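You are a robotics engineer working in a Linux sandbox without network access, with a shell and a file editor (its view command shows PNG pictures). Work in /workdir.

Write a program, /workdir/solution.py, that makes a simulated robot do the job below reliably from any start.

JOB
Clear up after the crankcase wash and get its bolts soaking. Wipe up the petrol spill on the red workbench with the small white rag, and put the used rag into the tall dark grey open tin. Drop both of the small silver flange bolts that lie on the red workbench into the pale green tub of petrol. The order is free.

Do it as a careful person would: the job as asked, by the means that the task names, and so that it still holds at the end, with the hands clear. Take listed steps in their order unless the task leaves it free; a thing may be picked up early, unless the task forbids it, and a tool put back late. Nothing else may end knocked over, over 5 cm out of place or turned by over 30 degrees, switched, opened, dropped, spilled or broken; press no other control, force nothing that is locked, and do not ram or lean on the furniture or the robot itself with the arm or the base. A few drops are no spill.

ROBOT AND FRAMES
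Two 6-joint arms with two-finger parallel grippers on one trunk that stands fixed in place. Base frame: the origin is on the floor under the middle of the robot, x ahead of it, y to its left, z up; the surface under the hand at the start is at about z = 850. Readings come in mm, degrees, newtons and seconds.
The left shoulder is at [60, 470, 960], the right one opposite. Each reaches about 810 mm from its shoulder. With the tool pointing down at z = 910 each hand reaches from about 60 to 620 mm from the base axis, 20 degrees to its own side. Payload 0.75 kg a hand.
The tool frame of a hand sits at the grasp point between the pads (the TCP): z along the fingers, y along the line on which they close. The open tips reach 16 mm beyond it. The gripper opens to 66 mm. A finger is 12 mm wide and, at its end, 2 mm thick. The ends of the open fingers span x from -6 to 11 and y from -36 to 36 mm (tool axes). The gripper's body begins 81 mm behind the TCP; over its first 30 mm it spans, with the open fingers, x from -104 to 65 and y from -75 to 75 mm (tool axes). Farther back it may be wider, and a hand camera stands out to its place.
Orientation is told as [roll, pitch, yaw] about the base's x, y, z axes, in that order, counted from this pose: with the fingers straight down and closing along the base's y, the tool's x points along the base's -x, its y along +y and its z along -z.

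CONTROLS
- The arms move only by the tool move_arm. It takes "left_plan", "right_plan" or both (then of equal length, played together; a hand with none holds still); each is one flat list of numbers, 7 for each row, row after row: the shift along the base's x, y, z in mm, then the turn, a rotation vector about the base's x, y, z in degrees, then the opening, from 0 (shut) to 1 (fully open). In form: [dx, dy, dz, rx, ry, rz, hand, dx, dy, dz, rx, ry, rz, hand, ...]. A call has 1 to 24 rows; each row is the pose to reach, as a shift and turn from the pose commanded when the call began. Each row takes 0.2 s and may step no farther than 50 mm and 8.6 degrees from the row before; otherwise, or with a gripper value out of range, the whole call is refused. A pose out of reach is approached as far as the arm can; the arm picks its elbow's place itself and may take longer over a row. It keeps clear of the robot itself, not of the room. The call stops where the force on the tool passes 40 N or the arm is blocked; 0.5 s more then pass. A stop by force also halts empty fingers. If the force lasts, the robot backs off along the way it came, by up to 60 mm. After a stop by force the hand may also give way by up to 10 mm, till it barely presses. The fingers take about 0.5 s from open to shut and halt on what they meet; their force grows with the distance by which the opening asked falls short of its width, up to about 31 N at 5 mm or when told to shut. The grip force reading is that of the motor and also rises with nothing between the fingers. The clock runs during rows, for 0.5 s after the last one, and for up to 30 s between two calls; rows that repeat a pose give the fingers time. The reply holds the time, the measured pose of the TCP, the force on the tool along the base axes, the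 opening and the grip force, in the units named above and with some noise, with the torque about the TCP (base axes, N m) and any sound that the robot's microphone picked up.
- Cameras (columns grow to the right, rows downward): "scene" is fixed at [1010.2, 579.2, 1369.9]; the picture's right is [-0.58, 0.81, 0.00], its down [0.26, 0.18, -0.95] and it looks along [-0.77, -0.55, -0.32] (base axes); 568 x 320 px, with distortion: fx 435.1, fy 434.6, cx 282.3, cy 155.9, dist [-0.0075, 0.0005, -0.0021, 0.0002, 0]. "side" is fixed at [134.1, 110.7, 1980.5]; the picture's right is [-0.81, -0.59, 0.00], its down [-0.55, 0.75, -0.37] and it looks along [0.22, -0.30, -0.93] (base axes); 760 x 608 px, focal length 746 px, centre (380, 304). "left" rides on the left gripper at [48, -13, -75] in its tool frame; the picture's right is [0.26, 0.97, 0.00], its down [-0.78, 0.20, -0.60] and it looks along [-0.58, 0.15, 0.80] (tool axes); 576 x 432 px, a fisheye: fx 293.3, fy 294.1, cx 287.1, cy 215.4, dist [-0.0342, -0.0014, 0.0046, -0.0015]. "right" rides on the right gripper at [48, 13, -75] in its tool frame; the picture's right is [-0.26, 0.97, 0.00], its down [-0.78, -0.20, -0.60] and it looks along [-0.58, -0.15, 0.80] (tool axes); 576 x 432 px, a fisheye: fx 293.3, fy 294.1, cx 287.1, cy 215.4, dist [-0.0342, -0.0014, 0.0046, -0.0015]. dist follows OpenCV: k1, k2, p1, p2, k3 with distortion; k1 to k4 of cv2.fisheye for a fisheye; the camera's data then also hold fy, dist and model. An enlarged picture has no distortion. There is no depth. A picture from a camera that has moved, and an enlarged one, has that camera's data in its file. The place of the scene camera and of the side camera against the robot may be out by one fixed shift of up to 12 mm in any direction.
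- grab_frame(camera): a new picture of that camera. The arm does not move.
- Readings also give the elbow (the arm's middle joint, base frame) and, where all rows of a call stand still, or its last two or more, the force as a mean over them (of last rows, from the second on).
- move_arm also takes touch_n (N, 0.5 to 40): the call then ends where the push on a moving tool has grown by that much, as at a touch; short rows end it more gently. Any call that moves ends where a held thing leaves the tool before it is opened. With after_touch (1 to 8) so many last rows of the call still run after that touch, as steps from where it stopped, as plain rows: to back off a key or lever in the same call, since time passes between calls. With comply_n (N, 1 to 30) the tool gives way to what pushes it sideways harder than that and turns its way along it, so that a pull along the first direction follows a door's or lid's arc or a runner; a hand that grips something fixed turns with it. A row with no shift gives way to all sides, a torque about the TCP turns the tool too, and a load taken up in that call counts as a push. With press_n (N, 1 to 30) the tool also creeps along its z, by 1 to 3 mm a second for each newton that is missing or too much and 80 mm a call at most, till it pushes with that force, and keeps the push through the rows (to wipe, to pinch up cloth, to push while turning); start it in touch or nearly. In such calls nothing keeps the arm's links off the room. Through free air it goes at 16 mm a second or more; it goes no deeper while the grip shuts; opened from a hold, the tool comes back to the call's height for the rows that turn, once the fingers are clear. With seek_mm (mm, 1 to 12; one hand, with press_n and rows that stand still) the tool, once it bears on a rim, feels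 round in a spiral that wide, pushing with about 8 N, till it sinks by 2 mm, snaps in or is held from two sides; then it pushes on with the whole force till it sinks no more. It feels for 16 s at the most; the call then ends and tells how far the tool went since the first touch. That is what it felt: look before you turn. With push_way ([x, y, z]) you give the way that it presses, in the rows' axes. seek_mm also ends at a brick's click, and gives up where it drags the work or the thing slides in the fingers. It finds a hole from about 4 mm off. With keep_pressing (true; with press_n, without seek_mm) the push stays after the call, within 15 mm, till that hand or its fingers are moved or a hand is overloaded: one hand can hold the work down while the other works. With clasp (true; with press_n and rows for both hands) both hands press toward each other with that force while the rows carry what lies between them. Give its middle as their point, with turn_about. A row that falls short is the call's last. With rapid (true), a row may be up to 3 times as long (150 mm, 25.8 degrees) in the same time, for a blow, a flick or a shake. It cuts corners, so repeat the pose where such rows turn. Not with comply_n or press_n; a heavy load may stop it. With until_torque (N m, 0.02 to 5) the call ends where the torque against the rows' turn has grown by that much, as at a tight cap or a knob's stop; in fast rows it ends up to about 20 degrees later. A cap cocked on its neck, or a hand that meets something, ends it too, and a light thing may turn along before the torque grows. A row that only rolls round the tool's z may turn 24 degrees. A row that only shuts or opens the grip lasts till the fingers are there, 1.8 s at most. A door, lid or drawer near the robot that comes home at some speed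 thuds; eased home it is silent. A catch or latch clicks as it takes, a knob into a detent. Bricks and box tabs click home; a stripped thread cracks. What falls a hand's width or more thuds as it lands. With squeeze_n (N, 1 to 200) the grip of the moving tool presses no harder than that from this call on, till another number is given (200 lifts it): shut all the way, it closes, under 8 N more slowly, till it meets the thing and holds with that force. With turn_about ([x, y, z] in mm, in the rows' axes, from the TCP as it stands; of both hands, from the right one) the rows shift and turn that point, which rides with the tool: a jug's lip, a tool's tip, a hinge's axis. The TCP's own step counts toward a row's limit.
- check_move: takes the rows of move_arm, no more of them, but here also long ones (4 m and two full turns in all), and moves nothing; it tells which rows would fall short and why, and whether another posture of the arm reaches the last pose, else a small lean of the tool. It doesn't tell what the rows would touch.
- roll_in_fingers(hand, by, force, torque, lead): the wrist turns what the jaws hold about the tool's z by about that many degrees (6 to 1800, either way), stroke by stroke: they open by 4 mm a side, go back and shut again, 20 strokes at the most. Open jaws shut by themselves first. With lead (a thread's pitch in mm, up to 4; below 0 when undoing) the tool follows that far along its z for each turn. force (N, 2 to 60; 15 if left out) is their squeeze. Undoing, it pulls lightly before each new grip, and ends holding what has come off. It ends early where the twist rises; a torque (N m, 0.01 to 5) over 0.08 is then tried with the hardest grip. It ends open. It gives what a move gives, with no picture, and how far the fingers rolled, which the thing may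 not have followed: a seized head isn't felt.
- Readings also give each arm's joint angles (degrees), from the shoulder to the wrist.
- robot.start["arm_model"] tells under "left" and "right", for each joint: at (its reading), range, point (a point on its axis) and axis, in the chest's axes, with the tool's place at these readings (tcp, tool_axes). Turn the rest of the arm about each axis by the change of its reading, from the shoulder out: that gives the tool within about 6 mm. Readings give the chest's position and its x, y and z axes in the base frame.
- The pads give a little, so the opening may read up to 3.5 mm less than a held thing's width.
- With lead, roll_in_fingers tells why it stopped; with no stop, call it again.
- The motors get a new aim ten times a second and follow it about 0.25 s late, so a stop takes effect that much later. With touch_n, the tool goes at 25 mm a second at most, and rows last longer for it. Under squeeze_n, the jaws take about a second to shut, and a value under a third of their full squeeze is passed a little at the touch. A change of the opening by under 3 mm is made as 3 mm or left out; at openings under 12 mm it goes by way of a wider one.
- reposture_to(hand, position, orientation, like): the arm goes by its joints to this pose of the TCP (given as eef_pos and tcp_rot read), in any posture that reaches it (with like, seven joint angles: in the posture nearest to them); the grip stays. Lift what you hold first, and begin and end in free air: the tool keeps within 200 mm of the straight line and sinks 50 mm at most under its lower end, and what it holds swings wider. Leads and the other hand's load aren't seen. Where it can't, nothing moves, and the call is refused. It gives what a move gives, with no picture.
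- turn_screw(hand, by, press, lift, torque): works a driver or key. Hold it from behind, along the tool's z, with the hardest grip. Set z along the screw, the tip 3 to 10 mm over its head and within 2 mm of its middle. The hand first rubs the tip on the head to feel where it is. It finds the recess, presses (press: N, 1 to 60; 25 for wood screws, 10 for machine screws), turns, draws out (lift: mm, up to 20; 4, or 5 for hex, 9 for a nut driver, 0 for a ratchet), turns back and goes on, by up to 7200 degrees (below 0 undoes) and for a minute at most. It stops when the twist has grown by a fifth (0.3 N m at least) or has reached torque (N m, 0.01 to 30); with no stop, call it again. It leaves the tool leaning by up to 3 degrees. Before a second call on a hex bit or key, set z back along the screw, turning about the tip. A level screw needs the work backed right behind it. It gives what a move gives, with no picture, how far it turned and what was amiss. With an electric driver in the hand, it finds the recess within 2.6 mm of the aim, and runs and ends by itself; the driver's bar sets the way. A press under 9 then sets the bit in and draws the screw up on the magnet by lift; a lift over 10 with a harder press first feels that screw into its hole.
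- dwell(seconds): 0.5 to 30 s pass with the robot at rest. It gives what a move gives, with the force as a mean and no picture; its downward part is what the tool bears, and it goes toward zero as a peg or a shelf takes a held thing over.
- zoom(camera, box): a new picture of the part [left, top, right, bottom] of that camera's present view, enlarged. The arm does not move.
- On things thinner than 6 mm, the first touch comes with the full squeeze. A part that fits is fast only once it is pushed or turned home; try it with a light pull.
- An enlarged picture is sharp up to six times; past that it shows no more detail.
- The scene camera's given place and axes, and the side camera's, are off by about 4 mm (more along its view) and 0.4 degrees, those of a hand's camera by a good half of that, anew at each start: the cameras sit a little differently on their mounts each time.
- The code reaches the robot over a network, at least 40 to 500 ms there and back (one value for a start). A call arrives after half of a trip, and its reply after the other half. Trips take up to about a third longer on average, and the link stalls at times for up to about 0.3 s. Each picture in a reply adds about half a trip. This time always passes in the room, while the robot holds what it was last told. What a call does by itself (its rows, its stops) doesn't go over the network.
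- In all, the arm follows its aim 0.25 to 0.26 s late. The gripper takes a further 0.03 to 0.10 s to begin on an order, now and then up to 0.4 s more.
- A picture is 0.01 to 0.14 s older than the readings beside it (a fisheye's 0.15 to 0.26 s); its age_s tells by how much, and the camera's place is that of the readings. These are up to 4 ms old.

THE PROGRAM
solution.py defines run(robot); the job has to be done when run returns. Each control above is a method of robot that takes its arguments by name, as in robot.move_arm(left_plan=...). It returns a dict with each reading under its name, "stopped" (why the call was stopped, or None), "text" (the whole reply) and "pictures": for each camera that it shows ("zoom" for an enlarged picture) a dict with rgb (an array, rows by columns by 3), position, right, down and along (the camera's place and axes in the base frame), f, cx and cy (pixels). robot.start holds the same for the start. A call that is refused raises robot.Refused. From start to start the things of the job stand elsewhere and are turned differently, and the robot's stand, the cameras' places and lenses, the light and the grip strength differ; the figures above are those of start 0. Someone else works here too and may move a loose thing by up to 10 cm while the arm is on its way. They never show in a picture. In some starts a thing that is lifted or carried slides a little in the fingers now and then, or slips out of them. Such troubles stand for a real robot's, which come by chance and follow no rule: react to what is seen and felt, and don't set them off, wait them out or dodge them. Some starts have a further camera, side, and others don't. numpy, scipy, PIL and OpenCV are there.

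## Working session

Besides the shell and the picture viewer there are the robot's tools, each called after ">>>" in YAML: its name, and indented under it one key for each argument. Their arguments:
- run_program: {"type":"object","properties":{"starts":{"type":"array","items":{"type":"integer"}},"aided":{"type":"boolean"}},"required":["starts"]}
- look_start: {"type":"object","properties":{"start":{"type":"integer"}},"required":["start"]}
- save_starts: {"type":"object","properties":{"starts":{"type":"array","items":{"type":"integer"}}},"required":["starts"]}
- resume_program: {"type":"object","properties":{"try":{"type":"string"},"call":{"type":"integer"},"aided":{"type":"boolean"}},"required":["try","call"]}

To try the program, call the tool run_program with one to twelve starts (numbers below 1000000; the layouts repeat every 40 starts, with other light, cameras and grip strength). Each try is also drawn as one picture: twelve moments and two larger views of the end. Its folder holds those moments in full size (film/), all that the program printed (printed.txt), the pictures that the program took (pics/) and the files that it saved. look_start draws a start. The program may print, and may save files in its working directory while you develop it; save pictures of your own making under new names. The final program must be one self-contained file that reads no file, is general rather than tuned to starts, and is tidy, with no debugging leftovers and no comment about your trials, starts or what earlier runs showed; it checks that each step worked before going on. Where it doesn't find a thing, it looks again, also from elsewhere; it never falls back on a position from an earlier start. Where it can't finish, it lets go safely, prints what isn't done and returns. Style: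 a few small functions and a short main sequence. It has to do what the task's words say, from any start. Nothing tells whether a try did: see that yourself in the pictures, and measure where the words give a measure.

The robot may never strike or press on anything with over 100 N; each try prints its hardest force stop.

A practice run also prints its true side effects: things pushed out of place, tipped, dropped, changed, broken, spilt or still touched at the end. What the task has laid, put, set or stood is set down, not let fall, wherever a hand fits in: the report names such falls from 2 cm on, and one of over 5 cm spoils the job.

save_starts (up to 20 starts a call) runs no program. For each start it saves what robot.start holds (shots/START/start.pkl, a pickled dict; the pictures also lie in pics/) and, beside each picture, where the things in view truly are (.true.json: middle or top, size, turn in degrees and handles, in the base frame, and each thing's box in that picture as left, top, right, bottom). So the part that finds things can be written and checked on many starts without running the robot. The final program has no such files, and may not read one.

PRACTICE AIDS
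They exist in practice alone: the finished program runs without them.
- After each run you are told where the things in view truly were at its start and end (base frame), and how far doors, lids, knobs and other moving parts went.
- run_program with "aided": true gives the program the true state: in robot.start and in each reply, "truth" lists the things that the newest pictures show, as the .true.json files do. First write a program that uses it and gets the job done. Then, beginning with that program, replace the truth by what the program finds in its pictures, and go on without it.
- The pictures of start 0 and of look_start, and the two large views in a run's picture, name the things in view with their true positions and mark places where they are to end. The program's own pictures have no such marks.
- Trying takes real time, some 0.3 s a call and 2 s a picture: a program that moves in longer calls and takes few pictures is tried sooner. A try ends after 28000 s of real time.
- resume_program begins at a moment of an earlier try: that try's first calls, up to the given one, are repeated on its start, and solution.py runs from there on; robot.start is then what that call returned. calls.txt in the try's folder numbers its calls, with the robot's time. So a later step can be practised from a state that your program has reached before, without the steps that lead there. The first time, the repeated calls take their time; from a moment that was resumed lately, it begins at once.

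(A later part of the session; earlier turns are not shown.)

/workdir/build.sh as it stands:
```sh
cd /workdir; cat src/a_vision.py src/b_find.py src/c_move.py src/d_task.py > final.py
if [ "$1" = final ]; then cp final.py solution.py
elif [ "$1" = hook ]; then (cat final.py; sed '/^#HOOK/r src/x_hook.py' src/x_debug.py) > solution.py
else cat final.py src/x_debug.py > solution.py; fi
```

```bash
cd /workdir; bash build.sh final; cp solution.py solution_027.py; awk 'length>120' solution.py; grep -nE "open\(|pickle|imwrite|truth" solution.py; diff solution_026.py solution.py | grep '^>' | cut -c1-125; python3 -c "import solution"
```

```text
>     def evidence(self, views, grid, measure, margin=0):
>         """The means of some measures over the views from above, without their margins; near views count most."""
>             weight = grow(seen, -margin) * (300 / np.linalg.norm(grid - view.pos.astype(np.float32), axis=-1)) ** 4
>             cv2.morphologyEx(np.log(blur(rgb[..., 1], 0.7)), cv2.MORPH_GRADIENT, disc(1)) < 0.15], margin=5)
>     with contextlib.suppress(Upset):  # the load is in, and the next move begins by rising anyway
>         arm.follow([arm.within_reach(at_height(pose, pose[2] + LAG)) for pose in poses[::-1]], step=15)
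```

>>> run_program:
  starts: [181025,292026,303016,414028,525027,636002,747009,858034,969036,111038,222013,333019]

```text
start 181025: the program ran to its end; ended at 487 s after 285 calls; force stops 1, the hardest at 40 N; side effects: none; picture: runs/027_start181025/film.png
truly, at the start (base frame, mm): white rag middle [640.0, -119.0, 850.0], its own corners [[701.0, -163.0, 851.0], [677.0, -82.0, 850.0], [598.0, -85.0, 850.0], [579.0, -141.0, 850.0]], 100% lying open; waste petrol tin middle [452.0, -301.0, 925.0], turned 24.0 degrees; short flange bolt middle [350.0, -163.0, 857.0], turned 38.0 degrees; pale green tub middle [433.0, 58.0, 893.0], turned -44.0 degrees; medium flange bolt middle [295.0, -183.0, 856.0], turned -39.0 degrees; lid middle [570.0, 470.0, 1065.0], turned 90.0 degrees; motor oil bottle middle [570.0, 470.0, 961.0], turned 90.0 degrees; air valve middle [512.0, -501.0, 976.0], turned to 0.0 degrees (shut 0.0, open 90.0); measuring jug middle [580.0, 310.0, 922.0], turned -70.0 degrees
truly, at the end (base frame, mm): white rag middle [432.0, -305.0, 862.0], its own corners [[475.0, -314.0, 854.0], [447.0, -273.0, 855.0], [401.0, -307.0, 863.0], [405.0, -334.0, 873.0]], 47% lying open; waste petrol tin middle [452.0, -301.0, 925.0], turned 24.0 degrees; short flange bolt middle [401.0, 4.0, 860.0], turned -29.0 degrees; pale green tub middle [411.0, 34.0, 893.0], turned -32.0 degrees; medium flange bolt middle [412.0, 30.0, 858.0], turned -73.0 degrees; lid middle [570.0, 470.0, 1065.0], turned 90.0 degrees; air valve middle [512.0, -501.0, 976.0], turned to 0.0 degrees (shut 0.0, open 90.0); motor oil bottle middle [570.0, 470.0, 961.0], turned 90.0 degrees; measuring jug middle [580.0, 310.0, 922.0], turned -70.0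 degrees; degreaser spray trigger middle [570.0, 123.0, 1075.0], turned to -0.0 degrees (shut 0.0, open 20.0)
truly, parts that move: air valve turns from 0 (shut) to 90 (open) degrees: 0 at the start, 0 to 0 on the way, 0 at the end; degreaser spray trigger turns from 0 (shut) to 20 (open) degrees: -0 at the start, -0 to -0 on the way, -0 at the end
Looking again: the tub is no longer where it was.
Looking again: the rag was not seen.
All done.

start 292026: the program ran to its end; ended at 331 s after 194 calls; force stops 0; side effects: none; picture: runs/027_start292026/film.png
truly, at the start (base frame, mm): white rag middle [640.0, -119.0, 850.0], its own corners [[701.0, -162.0, 851.0], [677.0, -82.0, 850.0], [598.0, -85.0, 850.0], [580.0, -140.0, 850.0]], 100% lying open; waste petrol tin middle [404.0, -378.0, 925.0], turned 114.0 degrees; short flange bolt middle [277.0, -129.0, 857.0], turned -18.0 degrees; pale green tub middle [310.0, 57.0, 893.0], turned 88.0 degrees; medium flange bolt middle [306.0, -163.0, 856.0], turned 14.0 degrees; lid middle [570.0, 470.0, 1065.0], turned 90.0 degrees; motor oil bottle middle [570.0, 470.0, 961.0], turned 90.0 degrees; air valve middle [512.0, -501.0, 976.0], turned to 0.0 degrees (shut 0.0, open 90.0); measuring jug middle [580.0, 310.0, 922.0], turned -70.0 degrees
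truly, at the end (base frame, mm): white rag middle [390.0, -390.0, 861.0], its own corners [[398.0, -396.0, 854.0], [393.0, -362.0, 854.0], [366.0, -370.0, 858.0], [367.0, -420.0, 860.0]], 41% lying open; waste petrol tin middle [404.0, -378.0, 925.0], turned 114.0 degrees; short flange bolt middle [302.0, 38.0, 858.0], turned -151.0 degrees; pale green tub middle [310.0, 57.0, 893.0], turned 88.0 degrees; medium flange bolt middle [315.0, 58.0, 874.0], turned -92.0 degrees; air valve middle [512.0, -501.0, 976.0], turned to 0.0 degrees (shut 0.0, open 90.0); lid middle [570.0, 470.0, 1065.0], turned 90.0 degrees; motor oil bottle middle [570.0, 470.0, 961.0], turned 90.0 degrees; measuring jug middle [580.0, 310.0, 922.0], turned -70.0 degrees
truly, parts that move: air valve turns from 0 (shut) to 90 (open) degrees: 0 at the start, 0 to 0 on the way, 0 at the end; degreaser spray trigger turns from 0 (shut) to 20 (open) degrees: -0 at the start, -0 to -0 on the way, -0 at the end
All done.

start 303016: the program ran to its end; ended at 370 s after 219 calls; force stops 0; side effects: none; picture: runs/027_start303016/film.png
truly, at the start (base frame, mm): white rag middle [640.0, -169.0, 850.0], its own corners [[701.0, -212.0, 851.0], [677.0, -132.0, 850.0], [598.0, -135.0, 850.0], [580.0, -190.0, 850.0]], 100% lying open; waste petrol tin middle [437.0, -442.0, 925.0], turned 110.0 degrees; short flange bolt middle [341.0, 24.0, 857.0], turned -29.0 degrees; pale green tub middle [450.0, 50.0, 893.0], turned 151.0 degrees; medium flange bolt middle [288.0, -67.0, 856.0], turned -161.0 degrees; lid middle [570.0, 420.0, 1065.0], turned 90.0 degrees; motor oil bottle middle [570.0, 420.0, 961.0], turned 90.0 degrees; degreaser spray trigger middle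 [570.0, 74.0, 1075.0], turned to -0.0 degrees (shut 0.0, open 20.0); measuring jug middle [580.0, 260.0, 922.0], turned -70.0 degrees
truly, at the end (base frame, mm): white rag middle [432.0, -443.0, 860.0], its own corners [[443.0, -445.0, 854.0], [478.0, -446.0, 857.0], [412.0, -422.0, 854.0], [384.0, -449.0, 862.0]], 47% lying open; waste petrol tin middle [437.0, -442.0, 925.0], turned 110.0 degrees; short flange bolt middle [448.0, 25.0, 857.0], turned -23.0 degrees; pale green tub middle [450.0, 50.0, 893.0], turned 151.0 degrees; medium flange bolt middle [427.0, 57.0, 857.0], turned 90.0 degrees; air valve middle [512.0, -551.0, 976.0], turned to 0.0 degrees (shut 0.0, open 90.0); lid middle [570.0, 420.0, 1065.0], turned 90.0 degrees; motor oil bottle middle [570.0, 420.0, 961.0], turned 90.0 degrees; measuring jug middle [580.0, 260.0, 922.0], turned -70.0 degrees
truly, parts that move: degreaser spray trigger turns from 0 (shut) to 20 (open) degrees: -0 at the start, -0 to -0 on the way, -0 at the end; air valve turns from 0 (shut) to 90 (open) degrees: 0 at the start, 0 to 0 on the way, 0 at the end
All done.

start 414028: the program ran to its end; ended at 403 s after 244 calls; force stops 0; side effects: none; picture: runs/027_start414028/film.png
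truly, at the start (base frame, mm): white rag middle [690.0, 231.0, 850.0], its own corners [[751.0, 187.0, 851.0], [727.0, 268.0, 850.0], [648.0, 265.0, 850.0], [629.0, 209.0, 850.0]], 100% lying open; waste petrol tin middle [498.0, -97.0, 925.0], turned -111.0 degrees; short flange bolt middle [365.0, 255.0, 857.0], turned -162.0 degrees; pale green tub middle [412.0, 429.0, 893.0], turned -111.0 degrees; medium flange bolt middle [411.0, 126.0, 856.0], turned -142.0 degrees; degreaser spray trigger middle [620.0, 473.0, 1075.0], turned to -0.0 degrees (shut 0.0, open 20.0)
truly, at the end (base frame, mm): white rag middle [492.0, -89.0, 859.0], its own corners [[454.0, -120.0, 854.0], [512.0, -118.0, 854.0], [515.0, -46.0, 864.0], [490.0, -66.0, 855.0]], 51% lying open; waste petrol tin middle [498.0, -97.0, 925.0], turned -111.0 degrees; short flange bolt middle [410.0, 414.0, 858.0], turned 174.0 degrees; pale green tub middle [412.0, 429.0, 893.0], turned -111.0 degrees; medium flange bolt middle [410.0, 427.0, 858.0], turned -179.0 degrees; degreaser spray trigger middle [620.0, 473.0, 1075.0], turned to -0.0 degrees (shut 0.0, open 20.0); degreaser spray middle [620.0, 510.0, 985.0], turned 90.0 degrees; chrome collar middle [610.0, 370.0, 860.0], turned 90.0 degrees; measuring jug middle [630.0, 660.0, 922.0], turned -70.0 degrees; air valve middle [562.0, -151.0, 976.0], turned to 0.0 degrees (shut 0.0, open 90.0)
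truly, parts that move: degreaser spray trigger turns from 0 (shut) to 20 (open) degrees: -0 at the start, -0 to -0 on the way, -0 at the end; air valve turns from 0 (shut) to 90 (open) degrees: 0 at the start, 0 to 0 on the way, 0 at the end
Looking again: the tin is out of this arm's reach.
All done.

start 525027: the program ran to its end; ended at 484 s after 271 calls; force stops 0; side effects: none; picture: runs/027_start525027/film.png
truly, at the start (base frame, mm): white rag middle [640.0, -69.0, 850.0], its own corners [[701.0, -113.0, 851.0], [677.0, -32.0, 850.0], [598.0, -35.0, 850.0], [579.0, -91.0, 850.0]], 100% lying open; waste petrol tin middle [445.0, -312.0, 925.0], turned -12.0 degrees; short flange bolt middle [329.0, -11.0, 857.0], turned 65.0 degrees; pale green tub middle [368.0, 188.0, 893.0], turned 134.0 degrees; medium flange bolt middle [315.0, -163.0, 856.0], turned 28.0 degrees; lid middle [570.0, 520.0, 1065.0], turned 90.0 degrees; motor oil bottle middle [570.0, 520.0, 961.0], turned 90.0 degrees; measuring jug middle [580.0, 360.0, 922.0], turned -70.0 degrees; degreaser spray trigger middle [570.0, 173.0, 1075.0], turned to -0.0 degrees (shut 0.0, open 20.0); degreaser spray middle [570.0, 210.0, 985.0], turned 90.0 degrees
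truly, at the end (base frame, mm): white rag middle [429.0, -326.0, 860.0], its own corners [[436.0, -341.0, 854.0], [453.0, -297.0, 854.0], [393.0, -311.0, 862.0], [403.0, -352.0, 865.0]], 51% lying open; waste petrol tin middle [445.0, -312.0, 925.0], turned -12.0 degrees; short flange bolt middle [362.0, 215.0, 857.0], turned -163.0 degrees; pale green tub middle [368.0, 188.0, 893.0], turned 134.0 degrees; medium flange bolt middle [352.0, 187.0, 858.0], turned -166.0 degrees; air valve middle [512.0, -451.0, 976.0], turned to 0.0 degrees (shut 0.0, open 90.0); lid middle [570.0, 520.0, 1065.0], turned 90.0 degrees; motor oil bottle middle [570.0, 520.0, 961.0], turned 90.0 degrees; measuring jug middle [580.0, 360.0, 922.0], turned -70.0 degrees; degreaser spray trigger middle [570.0, 173.0, 1075.0], turned to -0.0 degrees (shut 0.0, open 20.0); degreaser spray middle [570.0, 210.0, 985.0], turned 90.0 degrees
truly, parts that move: degreaser spray trigger turns from 0 (shut) to 20 (open) degrees: -0 at the start, -0 to -0 on the way, -0 at the end; air valve turns from 0 (shut) to 90 (open) degrees: 0 at the start, 0 to 0 on the way, 0 at the end
Looking again: the tub is out of this arm's reach.
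All done.

start 636002: the program ran to its end; ended at 397 s after 193 calls; force stops 0; side effects: none; picture: runs/027_start636002/film.png
truly, at the start (base frame, mm): white rag middle [640.0, -119.0, 850.0], its own corners [[701.0, -163.0, 851.0], [677.0, -82.0, 850.0], [598.0, -85.0, 850.0], [579.0, -141.0, 850.0]], 100% lying open; waste petrol tin middle [465.0, -339.0, 925.0], turned -97.0 degrees; short flange bolt middle [300.0, -67.0, 857.0], turned 162.0 degrees; pale green tub middle [351.0, 136.0, 893.0], turned 111.0 degrees; medium flange bolt middle [350.0, -121.0, 856.0], turned 78.0 degrees; lid middle [570.0, 470.0, 1065.0], turned 90.0 degrees; motor oil bottle middle [570.0, 470.0, 961.0], turned 90.0 degrees; measuring jug middle [580.0, 310.0, 922.0], turned -70.0 degrees; degreaser spray trigger middle [570.0, 123.0, 1075.0], turned to -0.0 degrees (shut 0.0, open 20.0); air valve middle [512.0, -501.0, 976.0], turned to 0.0 degrees (shut 0.0, open 90.0)
truly, at the end (base frame, mm): white rag middle [451.0, -343.0, 861.0], its own corners [[482.0, -350.0, 856.0], [475.0, -323.0, 854.0], [412.0, -324.0, 855.0], [420.0, -369.0, 865.0]], 46% lying open; waste petrol tin middle [465.0, -339.0, 925.0], turned -97.0 degrees; short flange bolt middle [328.0, 133.0, 857.0], turned 121.0 degrees; pale green tub middle [351.0, 136.0, 893.0], turned 111.0 degrees; medium flange bolt middle [366.0, 146.0, 874.0], turned 78.0 degrees; lid middle [570.0, 470.0, 1065.0], turned 90.0 degrees; air valve middle [512.0, -501.0, 976.0], turned to 0.0 degrees (shut 0.0, open 90.0); motor oil bottle middle [570.0, 470.0, 961.0], turned 90.0 degrees; measuring jug middle [580.0, 310.0, 922.0], turned -70.0 degrees; degreaser spray trigger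 middle [570.0, 123.0, 1075.0], turned to -0.0 degrees (shut 0.0, open 20.0)
truly, parts that move: degreaser spray trigger turns from 0 (shut) to 20 (open) degrees: -0 at the start, -0 to -0 on the way, -0 at the end; air valve turns from 0 (shut) to 90 (open) degrees: 0 at the start, 0 to 0 on the way, 0 at the end
All done.

start 747009: the program ran to its end; ended at 344 s after 197 calls; force stops 0; side effects: none; picture: runs/027_start747009/film.png
truly, at the start (base frame, mm): white rag middle [640.0, -119.0, 850.0], its own corners [[701.0, -163.0, 851.0], [677.0, -82.0, 850.0], [598.0, -85.0, 850.0], [579.0, -141.0, 850.0]], 100% lying open; waste petrol tin middle [422.0, -401.0, 925.0], turned 107.0 degrees; short flange bolt middle [354.0, 31.0, 857.0], turned -126.0 degrees; pale green tub middle [396.0, 140.0, 893.0], turned -164.0 degrees; medium flange bolt middle [302.0, -13.0, 856.0], turned -108.0 degrees; lid middle [570.0, 470.0, 1065.0], turned 90.0 degrees; motor oil bottle middle [570.0, 470.0, 961.0], turned 90.0 degrees; measuring jug middle [580.0, 310.0, 922.0], turned -70.0 degrees; degreaser spray trigger middle [570.0, 123.0, 1075.0], turned to -0.0 degrees (shut 0.0, open 20.0)
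truly, at the end (base frame, mm): white rag middle [408.0, -408.0, 859.0], its own corners [[421.0, -425.0, 854.0], [447.0, -394.0, 854.0], [381.0, -378.0, 854.0], [372.0, -423.0, 855.0]], 48% lying open; waste petrol tin middle [422.0, -401.0, 925.0], turned 107.0 degrees; short flange bolt middle [388.0, 115.0, 860.0], turned -7.0 degrees; pale green tub middle [396.0, 140.0, 893.0], turned -164.0 degrees; medium flange bolt middle [404.0, 143.0, 860.0], turned -39.0 degrees; air valve middle [512.0, -501.0, 976.0], turned to 0.0 degrees (shut 0.0, open 90.0); lid middle [570.0, 470.0, 1065.0], turned 90.0 degrees; motor oil bottle middle [570.0, 470.0, 961.0], turned 90.0 degrees; measuring jug middle [580.0, 310.0, 922.0], turned -70.0 degrees; degreaser spray trigger middle [570.0, 123.0, 1075.0], turned to -0.0 degrees (shut 0.0, open 20.0)
truly, parts that move: degreaser spray trigger turns from 0 (shut) to 20 (open) degrees: -0 at the start, -0 to -0 on the way, -0 at the end; air valve turns from 0 (shut) to 90 (open) degrees: 0 at the start, 0 to 0 on the way, 0 at the end
All done.

start 858034: the program ran to its end; ended at 328 s after 188 calls; force stops 0; side effects: none; picture: runs/027_start858034/film.png
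truly, at the start (base frame, mm): white rag middle [640.0, -119.0, 850.0], its own corners [[701.0, -162.0, 851.0], [677.0, -82.0, 850.0], [598.0, -85.0, 850.0], [580.0, -140.0, 850.0]], 100% lying open; waste petrol tin middle [424.0, -301.0, 925.0], turned 82.0 degrees; short flange bolt middle [300.0, 74.0, 857.0], turned -6.0 degrees; pale green tub middle [418.0, 94.0, 893.0], turned -108.0 degrees; medium flange bolt middle [413.0, -39.0, 856.0], turned -168.0 degrees; lid middle [570.0, 470.0, 1065.0], turned 90.0 degrees; motor oil bottle middle [570.0, 470.0, 961.0], turned 90.0 degrees; measuring jug middle [580.0, 310.0, 922.0], turned -70.0 degrees; air valve middle [512.0, -501.0, 976.0], turned to 0.0 degrees (shut 0.0, open 90.0)
truly, at the end (base frame, mm): white rag middle [396.0, -310.0, 861.0], its own corners [[425.0, -330.0, 854.0], [393.0, -299.0, 854.0], [383.0, -328.0, 855.0], [367.0, -310.0, 854.0]], 32% lying open; waste petrol tin middle [424.0, -301.0, 925.0], turned 82.0 degrees; short flange bolt middle [410.0, 120.0, 860.0], turned 34.0 degrees; pale green tub middle [418.0, 94.0, 893.0], turned -108.0 degrees; medium flange bolt middle [419.0, 104.0, 860.0], turned 58.0 degrees; air valve middle [512.0, -501.0, 976.0], turned to 0.0 degrees (shut 0.0, open 90.0); lid middle [570.0, 470.0, 1065.0], turned 90.0 degrees; motor oil bottle middle [570.0, 470.0, 961.0], turned 90.0 degrees; measuring jug middle [580.0, 310.0, 922.0], turned -70.0 degrees; degreaser spray trigger middle [570.0, 124.0, 1075.0], turned to -0.0 degrees (shut 0.0, open 20.0)
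truly, parts that move: air valve turns from 0 (shut) to 90 (open) degrees: 0 at the start, 0 to 0 on the way, 0 at the end; degreaser spray trigger turns from 0 (shut) to 20 (open) degrees: -0 at the start, -0 to -0 on the way, -0 at the end
All done.

start 969036: the program ran to its end; ended at 397 s after 175 calls; force stops 0; side effects: none; picture: runs/027_start969036/film.png
truly, at the start (base frame, mm): white rag middle [640.0, 181.0, 850.0], its own corners [[701.0, 137.0, 851.0], [677.0, 218.0, 850.0], [598.0, 215.0, 850.0], [579.0, 159.0, 850.0]], 100% lying open; waste petrol tin middle [402.0, -11.0, 925.0], turned -109.0 degrees; short flange bolt middle [421.0, 231.0, 857.0], turned -86.0 degrees; pale green tub middle [347.0, 360.0, 893.0], turned 5.0 degrees; medium flange bolt middle [256.0, 113.0, 856.0], turned -116.0 degrees; degreaser spray trigger middle [570.0, 423.0, 1075.0], turned to -0.0 degrees (shut 0.0, open 20.0); air valve middle [512.0, -201.0, 976.0], turned to 0.0 degrees (shut 0.0, open 90.0); degreaser spray middle [570.0, 460.0, 985.0], turned 90.0 degrees; chrome collar middle [560.0, 320.0, 860.0], turned 90.0 degrees
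truly, at the end (base frame, mm): white rag middle [398.0, -11.0, 859.0], its own corners [[411.0, -68.0, 857.0], [398.0, -9.0, 854.0], [394.0, 33.0, 854.0], [371.0, 0.0, 854.0]], 45% lying open; waste petrol tin middle [402.0, -11.0, 925.0], turned -109.0 degrees; short flange bolt middle [350.0, 339.0, 860.0], turned 158.0 degrees; pale green tub middle [347.0, 360.0, 893.0], turned 4.0 degrees; medium flange bolt middle [365.0, 359.0, 860.0], turned -34.0 degrees; degreaser spray trigger middle [570.0, 423.0, 1075.0], turned to -0.0 degrees (shut 0.0, open 20.0); degreaser spray middle [570.0, 460.0, 985.0], turned 90.0 degrees; air valve middle [512.0, -201.0, 976.0], turned to 0.0 degrees (shut 0.0, open 90.0); measuring jug middle [580.0, 610.0, 922.0], turned -70.0 degrees; lid middle [570.0, 770.0, 1065.0], turned 90.0 degrees; chrome collar middle [560.0, 320.0, 860.0], turned 90.0 degrees
truly, parts that move: degreaser spray trigger turns from 0 (shut) to 20 (open) degrees: -0 at the start, -0 to -0 on the way, -0 at the end; air valve turns from 0 (shut) to 90 (open) degrees: 0 at the start, 0 to 0 on the way, 0 at the end
All done.

start 111038: the program ran to its end; ended at 329 s after 190 calls; force stops 0; side effects: none; picture: runs/027_start111038/film.png
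truly, at the start (base frame, mm): white rag middle [640.0, -119.0, 850.0], its own corners [[701.0, -162.0, 851.0], [677.0, -82.0, 850.0], [598.0, -85.0, 850.0], [580.0, -140.0, 850.0]], 100% lying open; waste petrol tin middle [411.0, -332.0, 925.0], turned -79.0 degrees; short flange bolt middle [458.0, -68.0, 857.0], turned 91.0 degrees; pale green tub middle [315.0, 124.0, 893.0], turned 71.0 degrees; medium flange bolt middle [315.0, -68.0, 856.0], turned -150.0 degrees; lid middle [570.0, 470.0, 1065.0], turned 90.0 degrees; motor oil bottle middle [570.0, 470.0, 961.0], turned 90.0 degrees; measuring jug middle [580.0, 310.0, 922.0], turned -70.0 degrees; air valve middle [512.0, -501.0, 976.0], turned to 0.0 degrees (shut 0.0, open 90.0)
truly, at the end (base frame, mm): white rag middle [398.0, -335.0, 859.0], its own corners [[420.0, -370.0, 856.0], [424.0, -303.0, 854.0], [361.0, -317.0, 857.0], [371.0, -366.0, 856.0]], 54% lying open; waste petrol tin middle [411.0, -332.0, 925.0], turned -79.0 degrees; short flange bolt middle [319.0, 151.0, 860.0], turned 147.0 degrees; pale green tub middle [315.0, 124.0, 893.0], turned 71.0 degrees; medium flange bolt middle [324.0, 105.0, 858.0], turned -124.0 degrees; air valve middle [512.0, -501.0, 976.0], turned to 0.0 degrees (shut 0.0, open 90.0); lid middle [570.0, 470.0, 1065.0], turned 90.0 degrees; motor oil bottle middle [570.0, 470.0, 961.0], turned 90.0 degrees; measuring jug middle [580.0, 310.0, 922.0], turned -70.0 degrees
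truly, parts that move: air valve turns from 0 (shut) to 90 (open) degrees: 0 at the start, 0 to 0 on the way, 0 at the end; degreaser spray trigger turns from 0 (shut) to 20 (open) degrees: -0 at the start, -0 to -0 on the way, -0 at the end
All done.

start 222013: the program ran to its end; ended at 344 s after 198 calls; force stops 0; side effects: none; picture: runs/027_start222013/film.png
truly, at the start (base frame, mm): white rag middle [640.0, -119.0, 850.0], its own corners [[701.0, -163.0, 851.0], [677.0, -82.0, 850.0], [598.0, -85.0, 850.0], [579.0, -141.0, 850.0]], 100% lying open; waste petrol tin middle [420.0, -396.0, 925.0], turned 94.0 degrees; short flange bolt middle [272.0, -41.0, 857.0], turned -115.0 degrees; pale green tub middle [344.0, 70.0, 893.0], turned 143.0 degrees; medium flange bolt middle [310.0, -188.0, 856.0], turned 141.0 degrees; lid middle [570.0, 470.0, 1065.0], turned 90.0 degrees; motor oil bottle middle [570.0, 470.0, 961.0], turned 90.0 degrees; measuring jug middle [580.0, 310.0, 922.0], turned -70.0 degrees; air valve middle [512.0, -501.0, 976.0], turned to 0.0 degrees (shut 0.0, open 90.0)
truly, at the end (base frame, mm): white rag middle [401.0, -390.0, 858.0], its own corners [[381.0, -429.0, 854.0], [439.0, -390.0, 855.0], [390.0, -350.0, 865.0], [364.0, -390.0, 862.0]], 59% lying open; waste petrol tin middle [420.0, -396.0, 925.0], turned 94.0 degrees; short flange bolt middle [331.0, 44.0, 857.0], turned -33.0 degrees; pale green tub middle [344.0, 70.0, 893.0], turned 143.0 degrees; medium flange bolt middle [338.0, 45.0, 874.0], turned -124.0 degrees; air valve middle [512.0, -501.0, 976.0], turned to 0.0 degrees (shut 0.0, open 90.0); lid middle [570.0, 470.0, 1065.0], turned 90.0 degrees; motor oil bottle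 middle [570.0, 470.0, 961.0], turned 90.0 degrees; measuring jug middle [580.0, 310.0, 922.0], turned -70.0 degrees; degreaser spray trigger middle [570.0, 123.0, 1075.0], turned to -0.0 degrees (shut 0.0, open 20.0)
truly, parts that move: air valve turns from 0 (shut) to 90 (open) degrees: 0 at the start, 0 to 0 on the way, 0 at the end; degreaser spray trigger turns from 0 (shut) to 20 (open) degrees: -0 at the start, -0 to -0 on the way, -0 at the end
All done.

start 333019: the program ran to its end; ended at 356 s after 199 calls; force stops 0; side effects: none; picture: runs/027_start333019/film.png
truly, at the start (base frame, mm): white rag middle [590.0, -119.0, 850.0], its own corners [[651.0, -162.0, 851.0], [627.0, -82.0, 850.0], [548.0, -85.0, 850.0], [530.0, -140.0, 850.0]], 100% lying open; waste petrol tin middle [413.0, -365.0, 925.0], turned 92.0 degrees; short flange bolt middle [208.0, 34.0, 857.0], turned -148.0 degrees; pale green tub middle [316.0, 123.0, 893.0], turned -30.0 degrees; medium flange bolt middle [268.0, -236.0, 856.0], turned 43.0 degrees; lid middle [520.0, 470.0, 1065.0], turned 90.0 degrees; motor oil bottle middle [520.0, 470.0, 961.0], turned 90.0 degrees; measuring jug middle [530.0, 310.0, 922.0], turned -70.0 degrees; degreaser spray trigger middle [520.0, 124.0, 1075.0], turned to -0.0 degrees (shut 0.0, open 20.0); magneto cover middle [616.0, -288.0, 870.0], turned 95.0 degrees; degreaser spray middle [520.0, 160.0, 985.0], turned 90.0 degrees
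truly, at the end (base frame, mm): white rag middle [398.0, -370.0, 862.0], its own corners [[414.0, -389.0, 854.0], [427.0, -351.0, 854.0], [369.0, -357.0, 860.0], [378.0, -397.0, 878.0]], 36% lying open; waste petrol tin middle [413.0, -365.0, 925.0], turned 92.0 degrees; short flange bolt middle [335.0, 108.0, 857.0], turned -88.0 degrees; pale green tub middle [316.0, 123.0, 893.0], turned -30.0 degrees; medium flange bolt middle [319.0, 144.0, 858.0], turned -10.0 degrees; lid middle [520.0, 470.0, 1065.0], turned 90.0 degrees; air valve middle [462.0, -501.0, 976.0], turned to 0.0 degrees (shut 0.0, open 90.0); motor oil bottle middle [520.0, 470.0, 961.0], turned 90.0 degrees; measuring jug middle [530.0, 310.0, 922.0], turned -70.0 degrees; degreaser spray trigger middle [520.0, 124.0, 1075.0], turned to -0.0 degrees (shut 0.0, open 20.0); degreaser spray middle [520.0, 160.0, 985.0], turned 90.0 degrees
truly, parts that move: degreaser spray trigger turns from 0 (shut) to 20 (open) degrees: -0 at the start, -0 to -0 on the way, -0 at the end; air valve turns from 0 (shut) to 90 (open) degrees: 0 at the start, 0 to 0 on the way, 0 at the end
All done.
```

```bash
cd /workdir
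tail -6 probe.py > src/x_probe.py; printf 'cd /workdir; bash build.sh; cat src/x_probe.py >> solution.py\n' > probe.sh; bash probe.sh
```

```text
(no output)
```

>>> run_program:
  starts: [181025]
  aided: true

```text
start 181025: the program ran to its end; ended at 168 s after 95 calls; force stops 1, the hardest at 40 N; side effects: none; picture: runs/028_start181025/film.png
truly, at the start (base frame, mm): white rag middle [640.0, -119.0, 850.0], its own corners [[701.0, -163.0, 851.0], [677.0, -82.0, 850.0], [598.0, -85.0, 850.0], [579.0, -141.0, 850.0]], 100% lying open; waste petrol tin middle [452.0, -301.0, 925.0], turned 24.0 degrees; short flange bolt middle [350.0, -163.0, 857.0], turned 38.0 degrees; pale green tub middle [433.0, 58.0, 893.0], turned -44.0 degrees; medium flange bolt middle [295.0, -183.0, 856.0], turned -39.0 degrees; lid middle [570.0, 470.0, 1065.0], turned 90.0 degrees; motor oil bottle middle [570.0, 470.0, 961.0], turned 90.0 degrees; air valve middle [512.0, -501.0, 976.0], turned to 0.0 degrees (shut 0.0, open 90.0); measuring jug middle [580.0, 310.0, 922.0], turned -70.0 degrees
truly, at the end (base frame, mm): white rag middle [640.0, -119.0, 850.0], its own corners [[701.0, -163.0, 851.0], [677.0, -82.0, 850.0], [598.0, -85.0, 850.0], [579.0, -141.0, 850.0]], 100% lying open; waste petrol tin middle [452.0, -301.0, 925.0], turned 24.0 degrees; short flange bolt middle [426.0, 45.0, 857.0], turned -131.0 degrees; pale green tub middle [433.0, 58.0, 893.0], turned -44.0 degrees; medium flange bolt middle [455.0, 58.0, 857.0], turned -56.0 degrees; air valve middle [512.0, -501.0, 976.0], turned to 0.0 degrees (shut 0.0, open 90.0); lid middle [570.0, 470.0, 1065.0], turned 90.0 degrees; motor oil bottle middle [570.0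, 470.0, 961.0], turned 90.0 degrees; measuring jug middle [580.0, 310.0, 922.0], turned -70.0 degrees; degreaser spray trigger middle [570.0, 123.0, 1075.0], turned to -0.0 degrees (shut 0.0, open 20.0)
truly, parts that move: air valve turns from 0 (shut) to 90 (open) degrees: 0 at the start, 0 to 0 on the way, 0 at the end; degreaser spray trigger turns from 0 (shut) to 20 (open) degrees: -0 at the start, -0 to -0 on the way, -0 at the end
Not done: the spill is not wiped up; the rag is not in the tin.
```

```bash
cd /workdir; cp solution_021.py solution.py; grep -A22 -m1 "END take_bolt" runs/028_start181025/log.txt | cut -c1-250
```

```text
== END take_bolt 
58 t100/105 r 1 at [354, -162, 1011, 2, 2, 45] err [5, 6, 2, 0, 0, 0] F [-2, -1, -10] w 4.2 22.5  
60 t106/111 r 2 at [430, 55, 1020, -32, -14, -61] err [-2, -3, 11, 0, 4, -1] F [-16, -31, -13] w 4.2 22.3  
      plan [[432, 58, 979, -31, -18, -60]] strain [2]
61 t108/112 r 1 at [432, 60, 955, -30, -16, -59] err [0, 2, -24, 1, 2, 1] F [17, 32, 2] w 4.2 21.9  
   look 14 True [-8.7, 2.1, 7.2, 3.3, -0.2, -0.3] true [424.1, 60.9, 958.5, -29.1, -18.0, -58.6]
   like tub 0.55
   find tub True [434.  59.]
      plan [[424, 61, 979, -29, -18, -59]] strain [3]
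63 t109/114 r 1 at [424, 60, 976, -29, -18, -59] err [0, 0, -3, 0, 0, 0] F [-2, -2, -10] w 4.2 21.9  
      plan [[429, 60, 979, -24, -25, 1], [434, 59, 979, -18, -31, 60]] strain [2, 1]
65 t115/119 r 2 at [434, 56, 1004, -14, -30, 60] err [0, -3, 25, 4, 1, 0] F [-22, -25, -10] w 4.2 22.4  
      plan [[434, 59, 979, -18, -31, 60]] strain [1]
66 t116/120 r 1 at [435, 59, 956, -16, -30, 60] err [1, 0, -23, 2, 1, 0] F [22, 28, 3] w 4.2 22.2  
      plan [[434, 59, 935, -18, -31, 60], [434, 59, 925, -12, -21, 60]] strain [4, 10]
67 t117/122 r 2 at [433, 57, 948, -14, -22, 60] err [-1, -2, 23, -2, -1, 0] F [-20, -29, -8] w 4.2 21.6  
      plan [[433, 57, 948, -14, -22, 60]] strain [3]
      SOUND ['heard: thud']
      TRUTH moved short flange bolt [435, 53, 951] [426, 46, 857]
68 t119/124 r 1 at [433, 57, 948, -14, -22, 60] err [0, 0, 0, 0, 0, 0] F [1, 1, 3] w 26.2 0.0  
69 t121/126 r 3 at [434, 60, 978, -16, -29, 60] err [0, 1, -26, 2, 2, 0] F [-4, -4, -10] w 26.2 0.0  
== END deliver 
71 t127/130 r 2 at [302, -183, 1002, -1, 4, -37] err [3, 2, 24, -1, 4, 0] F [13, 15, 2] w 65.9 0.1  
```

```bash
cd /workdir; grep -B7 -A8 "was stopped" runs/028_start181025/log.txt | cut -c1-190; sed -n 54,76p runs/027_start181025/calls.txt | cut -d' ' -f1,2,4 | tr '\n' ';'
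```

```text
      plan [[432, 59, 979, -31, -18, -60]] strain [2]
89 t156/158 r 1 at [431, 59, 953, -30, -16, -59] err [-1, 0, -26, 1, 2, 1] F [17, 31, 4] w 4.2 22.0  
      plan [[432, 59, 935, -12, -21, -60]] strain [12]
90 t157/160 r 1 at [432, 59, 960, -13, -22, -61] err [-1, 0, 25, -1, -2, -1] F [-22, -29, -9] w 4.2 22.2  
      plan [[432, 59, 960, -13, -22, -61]] strain [4]
      TRUTH moved medium flange bolt [431, 59, 962] [455, 58, 857]
91 t159/161 r 1 at [432, 59, 960, -13, -22, -61] err [0, 0, 0, 0, 0, 0] F [-20, -26, -8] w 26.2 0.1  
92 t160/162 r 2 at [433, 53, 963, -20, -18, -60] err [0, -6, -41, 11, 0, 0] F [-19, -30, -8] w 26.2 0.0  the right arm was stopped: stopped in row 5 (right hand): the force on the tool passe
== END deliver 
93 t163/165 r 1 at [340, -85, 1185, -19, -17, -60] err [3, 9, -15, 1, 1, 0] F [-1, -1, -11] w 26.2 0.2  
94 t166/167 r 2 at [303, -476, 1218, 2, -3, 0] err [3, -6, 18, 2, -3, 0] F [-1, 2, -8] w 26.2 0.1  
95 t168/168 r 1 at [300, -473, 1142, 0, 0, 0] err [0, -3, 2, 0, 0, 0] F [14, -1, 12] w 26.2 0.1  
real 168 cpu 30
54 96.9 grab_frame;55 98.8 move_arm;56 100.9 move_arm;57 103.5 move_arm;58 105.1 move_arm;59 106.5 move_arm;60 109.6 move_arm;61 112.4 move_arm;62 113.6 move_arm;63 113.7 grab_frame;64 115.2 move_arm;65 116.6 move_arm;66 118.0 move_arm;67 119.9 move_arm;68 121.3 move_arm;69 122.5 move_arm;70 124.9 move_arm;71 126.1 move_arm;72 126.2 grab_frame;73 128.0 move_arm;74 129.2 move_arm;75 129.3 grab_frame;76 131.3 move_arm;
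```

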